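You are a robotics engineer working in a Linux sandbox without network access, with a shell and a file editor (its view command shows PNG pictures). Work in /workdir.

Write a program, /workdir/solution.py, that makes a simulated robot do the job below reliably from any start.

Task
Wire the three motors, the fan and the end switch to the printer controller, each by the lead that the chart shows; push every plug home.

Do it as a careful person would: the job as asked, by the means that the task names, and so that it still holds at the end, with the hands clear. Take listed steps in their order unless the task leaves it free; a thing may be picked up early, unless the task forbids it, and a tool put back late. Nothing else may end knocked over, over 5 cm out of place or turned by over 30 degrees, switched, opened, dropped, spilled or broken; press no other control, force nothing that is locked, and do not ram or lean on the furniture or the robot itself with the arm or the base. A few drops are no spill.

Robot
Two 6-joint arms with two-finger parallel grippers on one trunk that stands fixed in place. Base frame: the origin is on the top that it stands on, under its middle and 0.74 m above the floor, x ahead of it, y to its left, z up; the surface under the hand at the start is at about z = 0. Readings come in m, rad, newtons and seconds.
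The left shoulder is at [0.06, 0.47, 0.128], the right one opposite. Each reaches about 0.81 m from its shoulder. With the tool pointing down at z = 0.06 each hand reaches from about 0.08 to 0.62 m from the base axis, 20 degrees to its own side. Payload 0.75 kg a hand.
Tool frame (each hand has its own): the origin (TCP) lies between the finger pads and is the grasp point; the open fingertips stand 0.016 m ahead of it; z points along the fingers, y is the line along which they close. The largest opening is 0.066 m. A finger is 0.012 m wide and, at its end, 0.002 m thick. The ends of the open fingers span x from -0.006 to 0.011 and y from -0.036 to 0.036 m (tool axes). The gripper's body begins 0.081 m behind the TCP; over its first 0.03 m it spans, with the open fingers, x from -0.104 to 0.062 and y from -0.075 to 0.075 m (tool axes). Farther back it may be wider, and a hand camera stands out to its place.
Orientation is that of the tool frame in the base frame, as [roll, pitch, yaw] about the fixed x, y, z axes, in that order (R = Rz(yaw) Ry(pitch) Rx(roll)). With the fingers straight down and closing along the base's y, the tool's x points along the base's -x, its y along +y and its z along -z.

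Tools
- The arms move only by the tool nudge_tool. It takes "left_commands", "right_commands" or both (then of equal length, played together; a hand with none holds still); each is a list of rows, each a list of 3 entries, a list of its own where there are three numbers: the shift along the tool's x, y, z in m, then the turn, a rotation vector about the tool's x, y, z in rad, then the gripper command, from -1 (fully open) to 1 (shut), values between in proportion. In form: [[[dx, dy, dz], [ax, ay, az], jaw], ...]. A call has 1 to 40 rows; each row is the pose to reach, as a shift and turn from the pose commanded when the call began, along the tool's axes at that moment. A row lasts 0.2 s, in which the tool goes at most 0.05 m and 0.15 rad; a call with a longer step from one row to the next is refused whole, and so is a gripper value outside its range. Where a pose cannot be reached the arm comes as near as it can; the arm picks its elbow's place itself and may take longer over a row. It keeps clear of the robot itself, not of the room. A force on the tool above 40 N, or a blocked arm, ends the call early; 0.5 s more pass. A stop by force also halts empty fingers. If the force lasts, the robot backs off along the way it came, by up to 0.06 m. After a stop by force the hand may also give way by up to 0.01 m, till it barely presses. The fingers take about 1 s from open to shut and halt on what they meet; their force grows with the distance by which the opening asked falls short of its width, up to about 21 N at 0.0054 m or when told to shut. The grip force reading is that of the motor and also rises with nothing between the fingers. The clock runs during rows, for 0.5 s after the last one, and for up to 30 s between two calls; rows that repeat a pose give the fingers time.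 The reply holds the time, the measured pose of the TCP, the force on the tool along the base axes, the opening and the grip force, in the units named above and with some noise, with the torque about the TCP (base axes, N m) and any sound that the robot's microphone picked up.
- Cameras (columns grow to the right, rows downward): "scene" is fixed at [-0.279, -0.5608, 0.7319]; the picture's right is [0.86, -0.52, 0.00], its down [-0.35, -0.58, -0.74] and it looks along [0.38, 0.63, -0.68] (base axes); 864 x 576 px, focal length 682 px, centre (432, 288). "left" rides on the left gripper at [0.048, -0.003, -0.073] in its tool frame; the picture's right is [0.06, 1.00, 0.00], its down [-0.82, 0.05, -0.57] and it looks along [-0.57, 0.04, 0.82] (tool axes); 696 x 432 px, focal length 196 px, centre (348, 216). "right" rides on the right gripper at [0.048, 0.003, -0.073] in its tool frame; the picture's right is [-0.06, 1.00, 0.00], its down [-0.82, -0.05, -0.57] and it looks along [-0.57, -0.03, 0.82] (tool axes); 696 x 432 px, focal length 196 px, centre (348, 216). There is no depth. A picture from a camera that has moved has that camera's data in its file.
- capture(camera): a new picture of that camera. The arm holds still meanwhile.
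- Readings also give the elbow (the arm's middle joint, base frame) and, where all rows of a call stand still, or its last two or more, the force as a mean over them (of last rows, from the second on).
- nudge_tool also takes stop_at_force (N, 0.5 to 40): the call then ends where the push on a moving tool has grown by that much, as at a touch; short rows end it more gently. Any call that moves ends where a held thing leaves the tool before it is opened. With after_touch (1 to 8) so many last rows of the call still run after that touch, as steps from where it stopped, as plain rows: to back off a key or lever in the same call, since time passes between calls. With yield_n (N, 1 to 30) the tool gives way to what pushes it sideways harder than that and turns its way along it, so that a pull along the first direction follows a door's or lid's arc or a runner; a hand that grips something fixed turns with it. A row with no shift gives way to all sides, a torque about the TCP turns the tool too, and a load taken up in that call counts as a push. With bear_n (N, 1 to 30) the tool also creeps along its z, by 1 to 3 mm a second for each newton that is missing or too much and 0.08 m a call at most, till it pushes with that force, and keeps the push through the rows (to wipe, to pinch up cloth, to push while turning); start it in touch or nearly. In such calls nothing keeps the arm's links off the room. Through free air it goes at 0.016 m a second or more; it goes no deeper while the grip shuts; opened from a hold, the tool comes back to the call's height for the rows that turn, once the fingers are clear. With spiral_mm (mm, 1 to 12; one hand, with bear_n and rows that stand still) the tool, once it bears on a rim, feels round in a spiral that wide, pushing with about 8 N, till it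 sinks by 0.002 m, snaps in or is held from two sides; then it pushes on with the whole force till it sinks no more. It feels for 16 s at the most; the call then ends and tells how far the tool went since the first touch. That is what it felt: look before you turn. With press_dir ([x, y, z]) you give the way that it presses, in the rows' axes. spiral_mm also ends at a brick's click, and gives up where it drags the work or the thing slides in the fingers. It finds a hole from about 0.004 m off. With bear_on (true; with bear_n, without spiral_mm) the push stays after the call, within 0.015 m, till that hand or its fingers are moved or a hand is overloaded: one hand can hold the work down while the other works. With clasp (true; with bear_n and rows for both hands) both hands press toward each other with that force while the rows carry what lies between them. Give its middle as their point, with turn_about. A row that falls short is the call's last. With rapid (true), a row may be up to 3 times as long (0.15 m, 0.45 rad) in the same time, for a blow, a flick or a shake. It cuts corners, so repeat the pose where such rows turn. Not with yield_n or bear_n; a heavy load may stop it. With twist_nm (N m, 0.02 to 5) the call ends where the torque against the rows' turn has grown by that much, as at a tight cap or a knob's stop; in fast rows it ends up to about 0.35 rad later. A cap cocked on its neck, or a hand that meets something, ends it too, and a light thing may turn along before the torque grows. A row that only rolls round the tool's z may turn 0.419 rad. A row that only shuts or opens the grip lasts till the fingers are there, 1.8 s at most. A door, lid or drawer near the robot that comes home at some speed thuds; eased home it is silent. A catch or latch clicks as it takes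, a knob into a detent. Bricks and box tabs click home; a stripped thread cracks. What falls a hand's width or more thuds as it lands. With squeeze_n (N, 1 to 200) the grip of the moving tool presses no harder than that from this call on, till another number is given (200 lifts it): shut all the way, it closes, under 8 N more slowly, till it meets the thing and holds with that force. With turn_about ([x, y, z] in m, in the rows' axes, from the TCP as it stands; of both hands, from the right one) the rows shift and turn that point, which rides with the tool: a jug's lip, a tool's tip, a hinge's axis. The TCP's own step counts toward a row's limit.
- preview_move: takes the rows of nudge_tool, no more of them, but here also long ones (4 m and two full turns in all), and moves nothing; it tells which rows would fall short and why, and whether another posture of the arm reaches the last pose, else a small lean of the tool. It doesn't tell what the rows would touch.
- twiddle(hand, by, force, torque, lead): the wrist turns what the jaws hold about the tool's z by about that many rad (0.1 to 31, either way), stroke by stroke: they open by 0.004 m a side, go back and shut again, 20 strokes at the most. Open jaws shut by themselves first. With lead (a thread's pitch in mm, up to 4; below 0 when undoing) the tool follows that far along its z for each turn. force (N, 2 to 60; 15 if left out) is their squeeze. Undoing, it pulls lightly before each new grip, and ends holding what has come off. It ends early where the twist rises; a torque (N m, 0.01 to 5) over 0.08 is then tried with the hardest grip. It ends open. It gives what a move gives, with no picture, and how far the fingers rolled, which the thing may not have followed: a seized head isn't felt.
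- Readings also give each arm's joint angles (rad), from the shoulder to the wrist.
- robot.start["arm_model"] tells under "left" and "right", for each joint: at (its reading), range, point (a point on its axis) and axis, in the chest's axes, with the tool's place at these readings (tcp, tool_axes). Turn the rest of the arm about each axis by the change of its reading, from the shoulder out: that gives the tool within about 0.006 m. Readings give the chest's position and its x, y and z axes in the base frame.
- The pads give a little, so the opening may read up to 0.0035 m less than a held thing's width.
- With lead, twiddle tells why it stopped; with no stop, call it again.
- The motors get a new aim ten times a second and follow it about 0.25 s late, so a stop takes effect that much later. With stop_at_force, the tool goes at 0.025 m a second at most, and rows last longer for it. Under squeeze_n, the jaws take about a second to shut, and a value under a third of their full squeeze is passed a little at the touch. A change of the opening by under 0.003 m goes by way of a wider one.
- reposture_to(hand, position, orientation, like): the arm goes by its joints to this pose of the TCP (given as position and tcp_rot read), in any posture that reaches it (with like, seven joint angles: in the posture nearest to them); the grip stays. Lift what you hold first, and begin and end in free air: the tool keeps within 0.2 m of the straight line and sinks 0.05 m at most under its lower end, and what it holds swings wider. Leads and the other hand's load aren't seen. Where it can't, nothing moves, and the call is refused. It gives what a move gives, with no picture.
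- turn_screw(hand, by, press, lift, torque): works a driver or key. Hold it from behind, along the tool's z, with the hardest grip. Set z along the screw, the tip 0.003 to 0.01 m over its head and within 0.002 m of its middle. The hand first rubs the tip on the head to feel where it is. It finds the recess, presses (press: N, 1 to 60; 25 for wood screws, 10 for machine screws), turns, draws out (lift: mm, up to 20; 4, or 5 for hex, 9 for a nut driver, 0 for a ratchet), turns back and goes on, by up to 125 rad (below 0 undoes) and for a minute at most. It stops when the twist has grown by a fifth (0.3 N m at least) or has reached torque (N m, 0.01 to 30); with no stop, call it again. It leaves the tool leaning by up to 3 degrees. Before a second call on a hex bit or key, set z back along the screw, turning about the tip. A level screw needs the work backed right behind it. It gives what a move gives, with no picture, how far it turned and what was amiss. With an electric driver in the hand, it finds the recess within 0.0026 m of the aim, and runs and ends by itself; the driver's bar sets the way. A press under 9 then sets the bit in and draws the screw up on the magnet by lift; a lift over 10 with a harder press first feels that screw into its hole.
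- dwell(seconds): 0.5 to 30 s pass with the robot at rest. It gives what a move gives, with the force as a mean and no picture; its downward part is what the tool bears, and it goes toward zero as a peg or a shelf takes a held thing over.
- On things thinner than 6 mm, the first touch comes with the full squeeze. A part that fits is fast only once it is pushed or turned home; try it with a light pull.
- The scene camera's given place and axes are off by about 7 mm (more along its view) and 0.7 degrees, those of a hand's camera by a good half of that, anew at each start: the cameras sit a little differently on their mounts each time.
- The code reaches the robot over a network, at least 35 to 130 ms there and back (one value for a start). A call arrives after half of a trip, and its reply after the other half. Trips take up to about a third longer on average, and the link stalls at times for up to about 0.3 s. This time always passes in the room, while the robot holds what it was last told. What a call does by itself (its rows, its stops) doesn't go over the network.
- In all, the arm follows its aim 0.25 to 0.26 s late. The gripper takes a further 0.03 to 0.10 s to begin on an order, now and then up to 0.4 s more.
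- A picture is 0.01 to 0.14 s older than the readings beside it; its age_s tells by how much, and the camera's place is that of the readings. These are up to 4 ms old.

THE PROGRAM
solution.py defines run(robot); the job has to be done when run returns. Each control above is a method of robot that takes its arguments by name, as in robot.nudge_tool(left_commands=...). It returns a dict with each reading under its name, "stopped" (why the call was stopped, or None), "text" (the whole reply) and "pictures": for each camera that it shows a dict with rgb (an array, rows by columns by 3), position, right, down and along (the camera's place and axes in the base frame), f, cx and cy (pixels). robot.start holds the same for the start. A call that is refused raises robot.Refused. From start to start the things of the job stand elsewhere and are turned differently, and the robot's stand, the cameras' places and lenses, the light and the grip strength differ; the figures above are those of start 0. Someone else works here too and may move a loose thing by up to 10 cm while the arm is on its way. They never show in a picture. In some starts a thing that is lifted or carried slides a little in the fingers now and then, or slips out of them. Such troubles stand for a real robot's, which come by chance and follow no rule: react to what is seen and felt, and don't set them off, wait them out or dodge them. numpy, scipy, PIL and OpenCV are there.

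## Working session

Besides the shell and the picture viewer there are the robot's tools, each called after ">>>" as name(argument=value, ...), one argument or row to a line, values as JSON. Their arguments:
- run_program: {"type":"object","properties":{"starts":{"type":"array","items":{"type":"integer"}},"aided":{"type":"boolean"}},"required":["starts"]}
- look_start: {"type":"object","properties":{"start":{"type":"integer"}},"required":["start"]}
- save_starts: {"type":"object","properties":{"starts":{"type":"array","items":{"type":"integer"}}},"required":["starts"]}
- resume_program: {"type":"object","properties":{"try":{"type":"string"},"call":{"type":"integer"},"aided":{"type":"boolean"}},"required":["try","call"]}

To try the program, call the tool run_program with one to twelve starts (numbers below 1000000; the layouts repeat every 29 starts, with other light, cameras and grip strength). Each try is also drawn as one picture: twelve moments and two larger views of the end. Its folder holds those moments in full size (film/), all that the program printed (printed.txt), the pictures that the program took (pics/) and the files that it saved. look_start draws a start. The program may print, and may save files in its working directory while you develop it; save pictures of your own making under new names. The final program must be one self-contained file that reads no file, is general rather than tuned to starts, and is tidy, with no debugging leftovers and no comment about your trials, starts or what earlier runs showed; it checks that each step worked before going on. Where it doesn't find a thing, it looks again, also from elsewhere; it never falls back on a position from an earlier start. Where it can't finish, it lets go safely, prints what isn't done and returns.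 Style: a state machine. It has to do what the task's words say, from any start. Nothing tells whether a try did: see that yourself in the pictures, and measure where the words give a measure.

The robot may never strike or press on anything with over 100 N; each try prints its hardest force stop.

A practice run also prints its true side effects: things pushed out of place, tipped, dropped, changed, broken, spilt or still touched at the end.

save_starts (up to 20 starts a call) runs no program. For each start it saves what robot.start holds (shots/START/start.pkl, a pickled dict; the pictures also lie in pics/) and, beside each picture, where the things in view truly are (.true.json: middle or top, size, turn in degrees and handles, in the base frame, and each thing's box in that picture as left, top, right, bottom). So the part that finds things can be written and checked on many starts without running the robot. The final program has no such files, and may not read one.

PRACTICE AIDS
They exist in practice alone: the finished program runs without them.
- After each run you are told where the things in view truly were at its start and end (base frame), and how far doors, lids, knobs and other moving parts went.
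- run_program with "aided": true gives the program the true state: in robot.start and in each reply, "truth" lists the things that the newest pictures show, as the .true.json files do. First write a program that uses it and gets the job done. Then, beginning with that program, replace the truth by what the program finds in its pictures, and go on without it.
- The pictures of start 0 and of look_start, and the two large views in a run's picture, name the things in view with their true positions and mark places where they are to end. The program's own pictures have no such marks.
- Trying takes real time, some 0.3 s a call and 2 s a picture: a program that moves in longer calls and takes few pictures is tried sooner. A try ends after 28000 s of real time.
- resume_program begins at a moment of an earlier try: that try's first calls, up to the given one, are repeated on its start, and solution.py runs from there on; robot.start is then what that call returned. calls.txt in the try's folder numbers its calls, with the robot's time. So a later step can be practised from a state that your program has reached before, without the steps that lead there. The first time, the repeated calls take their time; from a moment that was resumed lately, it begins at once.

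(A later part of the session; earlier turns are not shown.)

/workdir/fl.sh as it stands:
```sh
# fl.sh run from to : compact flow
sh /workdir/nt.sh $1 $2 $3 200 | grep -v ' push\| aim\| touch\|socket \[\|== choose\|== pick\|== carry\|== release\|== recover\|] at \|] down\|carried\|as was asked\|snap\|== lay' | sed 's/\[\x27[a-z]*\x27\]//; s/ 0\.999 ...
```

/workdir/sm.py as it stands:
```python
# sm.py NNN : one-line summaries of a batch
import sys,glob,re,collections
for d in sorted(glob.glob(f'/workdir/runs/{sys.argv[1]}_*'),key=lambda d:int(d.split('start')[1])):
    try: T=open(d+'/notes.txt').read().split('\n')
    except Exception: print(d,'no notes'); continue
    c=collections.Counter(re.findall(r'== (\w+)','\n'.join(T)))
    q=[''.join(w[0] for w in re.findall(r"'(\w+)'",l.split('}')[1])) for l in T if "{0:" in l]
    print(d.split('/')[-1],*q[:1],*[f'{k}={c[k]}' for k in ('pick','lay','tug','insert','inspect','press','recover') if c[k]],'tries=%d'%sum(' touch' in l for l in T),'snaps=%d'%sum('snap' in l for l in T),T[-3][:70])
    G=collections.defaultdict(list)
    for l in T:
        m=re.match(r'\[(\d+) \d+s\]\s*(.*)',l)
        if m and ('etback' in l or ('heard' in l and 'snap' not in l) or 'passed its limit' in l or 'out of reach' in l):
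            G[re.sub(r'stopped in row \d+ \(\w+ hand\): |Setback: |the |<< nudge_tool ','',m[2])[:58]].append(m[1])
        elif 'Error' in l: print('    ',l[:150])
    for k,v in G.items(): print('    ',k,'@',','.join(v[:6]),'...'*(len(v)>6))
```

>>> run_program(
  starts=[6,19,0,1,3,5,10,11],
  aided=true,
)

```text
start 6: the program ran to its end; ended at 898 s after 640 calls; force stops 0; side effects: none; picture: runs/018_start6/film.png
truly, at the start (base frame, m): red lead middle [0.047, -0.208, 0.003]; red plug middle [0.139, -0.124, 0.006], turned -69.0 degrees; red plug middle [0.17, -0.198, 0.006], turned -68.0 degrees; blue lead middle [0.062, 0.266, 0.003]; blue plug middle [0.132, 0.368, 0.006], turned -53.0 degrees; blue plug middle [0.18, 0.304, 0.006], turned -53.0 degrees; green lead middle [0.065, 0.1, 0.003]; green plug middle [0.158, 0.181, 0.006], turned -67.0 degrees; green plug middle [0.189, 0.107, 0.006], turned -69.0 degrees; yellow lead middle [-0.024, -0.235, 0.002]; yellow plug middle [0.09, -0.182, 0.006], turned -81.0 degrees; yellow plug middle [0.096, -0.265, 0.006], turned -84.0 degrees; purple lead middle [0.076, -0.003, 0.004]; purple plug middle [0.2, 0.003, 0.006], turned -105.0 degrees; purple plug middle [0.178, -0.073, 0.006], turned -104.0 degrees; wiring chart middle [0.517, -0.089, 0.133], turned -87.0 degrees
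truly, at the end (base frame, m): red lead middle [0.174, 0.149, 0.014]; red plug middle [0.277, 0.08, 0.03], turned -90.0 degrees; blue lead middle [0.165, 0.087, 0.014]; blue plug middle [0.277, 0.175, 0.03], turned -90.0 degrees; blue plug middle [0.277, 0.0, 0.03], turned -90.0 degrees; green lead middle [0.18, -0.039, 0.016]; green plug middle [0.277, 0.04, 0.03], turned -90.0 degrees; green plug middle [0.276, -0.175, 0.03], turned -90.0 degrees; yellow lead middle [0.167, -0.176, 0.012]; yellow plug middle [0.276, -0.08, 0.03], turned -90.0 degrees; yellow plug middle [0.276, -0.265, 0.03], turned -90.0 degrees; purple lead middle [0.191, -0.192, 0.017]; purple plug middle [0.276, -0.04, 0.03], turned -89.0 degrees; purple plug middle [0.276, -0.35, 0.03], turned -91.0 degrees; wiring chart middle [0.517, -0.089, 0.133], turned -87.0 degrees
[641 898s] All five leads are plugged in.

start 19: the program ran to its end; ended at 1108 s after 742 calls; force stops 0; side effects: none; picture: runs/018_start19/film.png
truly, at the start (base frame, m): red lead middle [0.128, -0.182, 0.004]; red plug middle [0.246, -0.162, 0.006], turned -98.0 degrees; red plug middle [0.234, -0.241, 0.006], turned -98.0 degrees; blue lead middle [-0.049, 0.248, 0.001]; blue plug middle [0.074, 0.244, 0.006], turned -110.0 degrees; blue plug middle [0.046, 0.168, 0.007], turned -111.0 degrees; green lead middle [0.023, 0.165, 0.003]; green plug middle [0.145, 0.202, 0.006], turned -89.0 degrees; green plug middle [0.134, 0.143, 0.006], turned -79.0 degrees; yellow lead middle [0.051, -0.209, 0.003]; yellow plug middle [0.159, -0.148, 0.006], turned -79.0 degrees; yellow plug middle [0.173, -0.227, 0.006], turned -79.0 degrees; purple lead middle [0.095, 0.054, 0.003]; purple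 plug middle [0.219, 0.029, 0.006], turned -114.0 degrees; purple plug middle [0.174, -0.036, 0.006], turned -121.0 degrees; wiring chart middle [0.516, 0.012, 0.133], turned -94.0 degrees
truly, at the end (base frame, m): red lead middle [0.188, 0.139, 0.013]; red plug middle [0.277, 0.27, 0.03], turned -90.0 degrees; red plug middle [0.277, 0.08, 0.03], turned -90.0 degrees; blue lead middle [0.165, 0.087, 0.015]; blue plug middle [0.277, 0.175, 0.03], turned -90.0 degrees; blue plug middle [0.276, 0.0, 0.031], turned -90.0 degrees; green lead middle [0.171, -0.06, 0.013]; green plug middle [0.276, 0.04, 0.029], turned -90.0 degrees; green plug middle [0.276, -0.175, 0.03], turned -90.0 degrees; yellow lead middle [0.167, -0.174, 0.011]; yellow plug middle [0.276, -0.08, 0.03], turned -90.0 degrees; yellow plug middle [0.276, -0.265, 0.03], turned -90.0 degrees; purple lead middle [0.19, -0.195, 0.017]; purple plug middle [0.276, -0.04, 0.03], turned -90.0 degrees; purple plug middle [0.276, -0.35, 0.03], turned -91.0 degrees
[743 1108s] All five leads are plugged in.

start 0: the program ran to its end; ended at 1302 s after 885 calls; force stops 0; side effects: none; picture: runs/018_start0/film.png
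truly, at the start (base frame, m): red lead middle [0.066, -0.079, 0.003]; red plug middle [0.176, -0.022, 0.006], turned -81.0 degrees; red plug middle [0.188, -0.101, 0.006], turned -81.0 degrees; blue lead middle [0.076, 0.287, 0.003]; blue plug middle [0.177, 0.358, 0.006], turned -73.0 degrees; blue plug middle [0.201, 0.281, 0.006], turned -74.0 degrees; green lead middle [0.081, 0.214, 0.003]; green plug middle [0.195, 0.218, 0.006], turned -110.0 degrees; green plug middle [0.194, 0.152, 0.006], turned -104.0 degrees; yellow lead middle [0.011, -0.24, 0.003]; yellow plug middle [0.135, -0.242, 0.006], turned -110.0 degrees; yellow plug middle [0.107, -0.317, 0.006], turned -110.0 degrees; purple lead middle [0.116, -0.01, 0.003]; purple plug middle [0.208, 0.069, 0.006], turned -69.0 degrees; purple plug middle [0.236, -0.006, 0.006], turned -69.0 degrees; wiring chart middle [0.508, -0.033, 0.133], turned -96.0 degrees
truly, at the end (base frame, m): red lead middle [0.247, 0.104, 0.021]; red plug middle [0.276, 0.268, 0.03], turned 98.0 degrees; red plug middle [0.276, 0.08, 0.029], turned -89.0 degrees; blue lead middle [0.17, 0.065, 0.015]; blue plug middle [0.276, 0.175, 0.03], turned -90.0 degrees; blue plug middle [0.276, 0.0, 0.03], turned -90.0 degrees; green lead middle [0.174, -0.066, 0.014]; green plug middle [0.277, 0.04, 0.03], turned -90.0 degrees; green plug middle [0.277, -0.175, 0.03], turned -90.0 degrees; yellow lead middle [0.166, -0.172, 0.013]; yellow plug middle [0.277, -0.08, 0.03], turned -90.0 degrees; yellow plug middle [0.277, -0.265, 0.03], turned -90.0 degrees; purple lead middle [0.248, -0.163, 0.018]; purple plug middle [0.276, -0.039, 0.03], turned -93.0 degrees; purple plug middle [0.277, -0.35, 0.03], turned 89.0 degrees;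 wiring chart middle [0.508, -0.033, 0.133], turned -96.0 degrees
[886 1302s] All five leads are plugged in.

start 1: the program ran to its end; ended at 806 s after 612 calls; force stops 0; side effects: none; picture: runs/018_start1/film.png
truly, at the start (base frame, m): red lead middle [0.051, -0.06, 0.003]; red plug middle [0.173, -0.082, 0.006], turned -119.0 degrees; red plug middle [0.135, -0.152, 0.006], turned -119.0 degrees; blue lead middle [0.127, 0.376, 0.003]; blue plug middle [0.249, 0.357, 0.006], turned -118.0 degrees; blue plug middle [0.212, 0.286, 0.006], turned -118.0 degrees; green lead middle [0.059, 0.198, 0.004]; green plug middle [0.154, 0.277, 0.006], turned -70.0 degrees; green plug middle [0.18, 0.211, 0.006], turned -64.0 degrees; yellow lead middle [0.064, -0.238, 0.003]; yellow plug middle [0.182, -0.203, 0.006], turned -92.0 degrees; yellow plug middle [0.179, -0.283, 0.006], turned -92.0 degrees; purple lead middle [0.082, 0.14, 0.003]; purple plug middle [0.204, 0.119, 0.006], turned -114.0 degrees; purple plug middle [0.166, 0.049, 0.006], turned -118.0 degrees; wiring chart middle [0.512, 0.097, 0.133], turned -92.0 degrees
truly, at the end (base frame, m): red lead middle [0.188, 0.185, 0.014]; red plug middle [0.276, 0.32, 0.029], turned -90.0 degrees; red plug middle [0.277, 0.13, 0.03], turned -90.0 degrees; blue lead middle [0.165, 0.137, 0.014]; blue plug middle [0.277, 0.225, 0.03], turned -90.0 degrees; blue plug middle [0.277, 0.05, 0.03], turned -90.0 degrees; green lead middle [0.17, -0.012, 0.014]; green plug middle [0.276, 0.09, 0.03], turned -90.0 degrees; green plug middle [0.277, -0.125, 0.03], turned -90.0 degrees; yellow lead middle [0.166, -0.123, 0.012]; yellow plug middle [0.276, -0.03, 0.03], turned -90.0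 degrees; yellow plug middle [0.276, -0.215, 0.03], turned -90.0 degrees; purple lead middle [0.19, -0.145, 0.017]; purple plug middle [0.276, 0.01, 0.03], turned -90.0 degrees; purple plug middle [0.276, -0.3, 0.03], turned -91.0 degrees; wiring chart middle [0.512, 0.097, 0.133], turned -92.0 degrees
[613 806s] All five leads are plugged in.

start 3: the program ran to its end; ended at 1388 s after 935 calls; force stops 0; side effects: none; picture: runs/018_start3/film.png
truly, at the start (base frame, m): red lead middle [0.129, -0.132, 0.005]; red plug middle [0.246, -0.098, 0.006], turned -93.0 degrees; red plug middle [0.242, -0.178, 0.006], turned -93.0 degrees; blue lead middle [0.008, 0.318, 0.003]; blue plug middle [0.129, 0.292, 0.006], turned -121.0 degrees; green lead middle [0.079, 0.139, 0.003]; green plug middle [0.191, 0.193, 0.006], turned -83.0 degrees; green plug middle [0.2, 0.113, 0.006], turned -83.0 degrees; yellow lead middle [-0.023, -0.157, 0.002]; yellow plug middle [0.101, -0.163, 0.006], turned -111.0 degrees; yellow plug middle [0.071, -0.237, 0.006], turned -111.0 degrees; purple lead middle [0.124, -0.039, 0.003]; purple plug middle [0.22, 0.04, 0.006], turned -69.0 degrees; purple plug middle [0.248, -0.035, 0.006], turned -69.0 degrees; wiring chart middle [0.501, -0.097, 0.133], turned -94.0 degrees
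truly, at the end (base frame, m): red lead middle [0.188, 0.136, 0.015]; red plug middle [0.276, 0.27, 0.03], turned -90.0 degrees; red plug middle [0.277, 0.08, 0.03], turned -90.0 degrees; blue lead middle [0.165, 0.086, 0.014]; blue plug middle [0.277, 0.175, 0.03], turned -90.0 degrees; blue plug middle [0.276, 0.0, 0.03], turned -90.0 degrees; green lead middle [0.17, -0.061, 0.012]; green plug middle [0.276, 0.04, 0.03], turned -90.0 degrees; green plug middle [0.276, -0.175, 0.029], turned -90.0 degrees; yellow lead middle [0.167, -0.17, 0.015]; yellow plug middle [0.277, -0.08, 0.03], turned -90.0 degrees; yellow plug middle [0.276, -0.265, 0.03], turned -90.0 degrees; purple lead middle [0.191, -0.195, 0.013]; purple plug middle [0.276, -0.04, 0.03], turned -90.0 degrees; purple plug middle [0.276, -0.35, 0.03], turned -91.0 degrees; wiring chart middle [0.501, -0.097, 0.133], turned -94.0 degrees
[936 1388s] All five leads are plugged in.

start 5: the program ran to its end; ended at 634 s after 482 calls; force stops 0; side effects: none; picture: runs/018_start5/film.png
truly, at the start (base frame, m): red lead middle [0.141, -0.146, 0.003]; red plug middle [0.258, -0.104, 0.006], turned -89.0 degrees; red plug middle [0.259, -0.184, 0.006], turned -89.0 degrees; blue lead middle [0.059, 0.383, 0.003]; blue plug middle [0.182, 0.375, 0.006], turned -113.0 degrees; blue plug middle [0.151, 0.301, 0.006], turned -113.0 degrees; green lead middle [0.127, 0.239, 0.003]; green plug middle [0.233, 0.315, 0.006], turned -84.0 degrees; green plug middle [0.241, 0.236, 0.006], turned -84.0 degrees; yellow lead middle [0.033, -0.237, 0.003]; yellow plug middle [0.156, -0.231, 0.006], turned -106.0 degrees; yellow plug middle [0.134, -0.308, 0.006], turned -106.0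 degrees; purple lead middle [0.048, 0.019, 0.003]; purple plug middle [0.165, 0.062, 0.006], turned -88.0 degrees; purple plug middle [0.167, -0.018, 0.006], turned -88.0 degrees; wiring chart middle [0.509, 0.068, 0.133], turned -94.0 degrees
truly, at the end (base frame, m): red lead middle [0.167, 0.225, 0.015]; red plug middle [0.277, 0.32, 0.03], turned -90.0 degrees; red plug middle [0.277, 0.13, 0.03], turned -90.0 degrees; blue lead middle [0.165, 0.138, 0.014]; blue plug middle [0.277, 0.225, 0.03], turned -90.0 degrees; blue plug middle [0.276, 0.05, 0.03], turned -90.0 degrees; green lead middle [0.173, -0.031, 0.012]; green plug middle [0.276, 0.09, 0.03], turned -90.0 degrees; green plug middle [0.276, -0.125, 0.03], turned -90.0 degrees; yellow lead middle [0.166, -0.12, 0.014]; yellow plug middle [0.276, -0.03, 0.03], turned -90.0 degrees; yellow plug middle [0.276, -0.215, 0.03], turned -90.0 degrees; purple lead middle [0.19, -0.145, 0.016]; purple plug middle [0.276, 0.01, 0.03], turned -89.0 degrees; purple plug middle [0.276, -0.3, 0.03], turned -92.0 degrees; wiring chart middle [0.509, 0.068, 0.133], turned -94.0 degrees
[483 634s] All five leads are plugged in.

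start 10: the program ran to its end; ended at 1170 s after 908 calls; force stops 1, the hardest at 40 N; side effects: none; picture: runs/018_start10/film.png
truly, at the start (base frame, m): red lead middle [0.115, -0.04, 0.003]; red plug middle [0.243, -0.014, 0.006], turned -109.0 degrees; red plug middle [0.217, -0.09, 0.006], turned -109.0 degrees; blue lead middle [0.072, 0.329, 0.003]; blue plug middle [0.196, 0.34, 0.006], turned -104.0 degrees; blue plug middle [0.176, 0.262, 0.006], turned -104.0 degrees; green lead middle [0.126, 0.161, 0.003]; green plug middle [0.25, 0.167, 0.006], turned -106.0 degrees; green plug middle [0.228, 0.09, 0.006], turned -106.0 degrees; yellow lead middle [0.095, -0.351, 0.003]; yellow plug middle [0.178, -0.259, 0.006], turned -61.0 degrees; yellow plug middle [0.217, -0.329, 0.006], turned -61.0 degrees; purple lead middle [0.048, -0.001, 0.003]; purple plug middle [0.172, 0.008, 0.006], turned -105.0 degrees; purple plug middle [0.152, -0.07, 0.006], turned -105.0 degrees; wiring chart middle [0.511, -0.107, 0.133], turned -88.0 degrees
truly, at the end (base frame, m): red lead middle [0.244, 0.179, 0.017]; red plug middle [0.276, 0.27, 0.03], turned -90.0 degrees; red plug middle [0.276, 0.08, 0.03], turned -90.0 degrees; blue lead middle [0.164, 0.087, 0.012]; blue plug middle [0.275, 0.176, 0.029], turned -92.0 degrees; blue plug middle [0.276, 0.0, 0.03], turned -90.0 degrees; green lead middle [0.169, -0.063, 0.014]; green plug middle [0.276, 0.04, 0.03], turned -90.0 degrees; green plug middle [0.276, -0.174, 0.03], turned -94.0 degrees; yellow lead middle [0.166, -0.174, 0.012]; yellow plug middle [0.276, -0.08, 0.03], turned -90.0 degrees; yellow plug middle [0.276, -0.265, 0.03], turned -90.0 degrees; purple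 lead middle [0.189, -0.19, 0.018]; purple plug middle [0.275, -0.041, 0.032], turned -88.0 degrees; purple plug middle [0.276, -0.349, 0.03], turned -93.0 degrees; wiring chart middle [0.511, -0.107, 0.133], turned -88.0 degrees
[909 1170s] All five leads are plugged in.

start 11: the program ran to its end; ended at 703 s after 536 calls; force stops 0; side effects: none; picture: runs/018_start11/film.png
truly, at the start (base frame, m): red lead middle [0.128, -0.149, 0.003]; red plug middle [0.252, -0.148, 0.006], turned -109.0 degrees; red plug middle [0.226, -0.224, 0.006], turned -109.0 degrees; blue lead middle [0.106, 0.21, 0.003]; blue plug middle [0.228, 0.228, 0.006], turned -101.0 degrees; blue plug middle [0.213, 0.149, 0.006], turned -101.0 degrees; green lead middle [0.01, 0.089, 0.004]; green plug middle [0.119, 0.147, 0.006], turned -79.0 degrees; green plug middle [0.132, 0.071, 0.006], turned -81.0 degrees; yellow lead middle [0.097, -0.351, 0.003]; yellow plug middle [0.167, -0.249, 0.006], turned -53.0 degrees; yellow plug middle [0.215, -0.313, 0.006], turned -53.0 degrees; purple lead middle [0.112, 0.014, 0.003]; purple plug middle [0.234, 0.034, 0.006], turned -100.0 degrees; purple plug middle [0.222, -0.045, 0.006], turned -98.0 degrees; wiring chart middle [0.507, 0.071, 0.133], turned -86.0 degrees
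truly, at the end (base frame, m): red lead middle [0.186, 0.136, 0.019]; red plug middle [0.277, 0.27, 0.03], turned -90.0 degrees; red plug middle [0.276, 0.08, 0.03], turned -90.0 degrees; blue lead middle [0.167, 0.097, 0.014]; blue plug middle [0.277, 0.175, 0.03], turned -90.0 degrees; blue plug middle [0.277, 0.0, 0.03], turned -90.0 degrees; green lead middle [0.171, -0.059, 0.013]; green plug middle [0.276, 0.04, 0.03], turned -90.0 degrees; green plug middle [0.277, -0.175, 0.03], turned -90.0 degrees; yellow lead middle [0.167, -0.174, 0.011]; yellow plug middle [0.276, -0.08, 0.03], turned -90.0 degrees; yellow plug middle [0.276, -0.265, 0.03], turned -90.0 degrees; purple lead middle [0.19, -0.193, 0.016]; purple plug middle [0.276, -0.04, 0.03], turned -89.0 degrees; purple plug middle [0.276, -0.35, 0.03], turned -91.0 degrees; wiring chart middle [0.507, 0.071, 0.133], turned -86.0 degrees
[537 702s] All five leads are plugged in.
```

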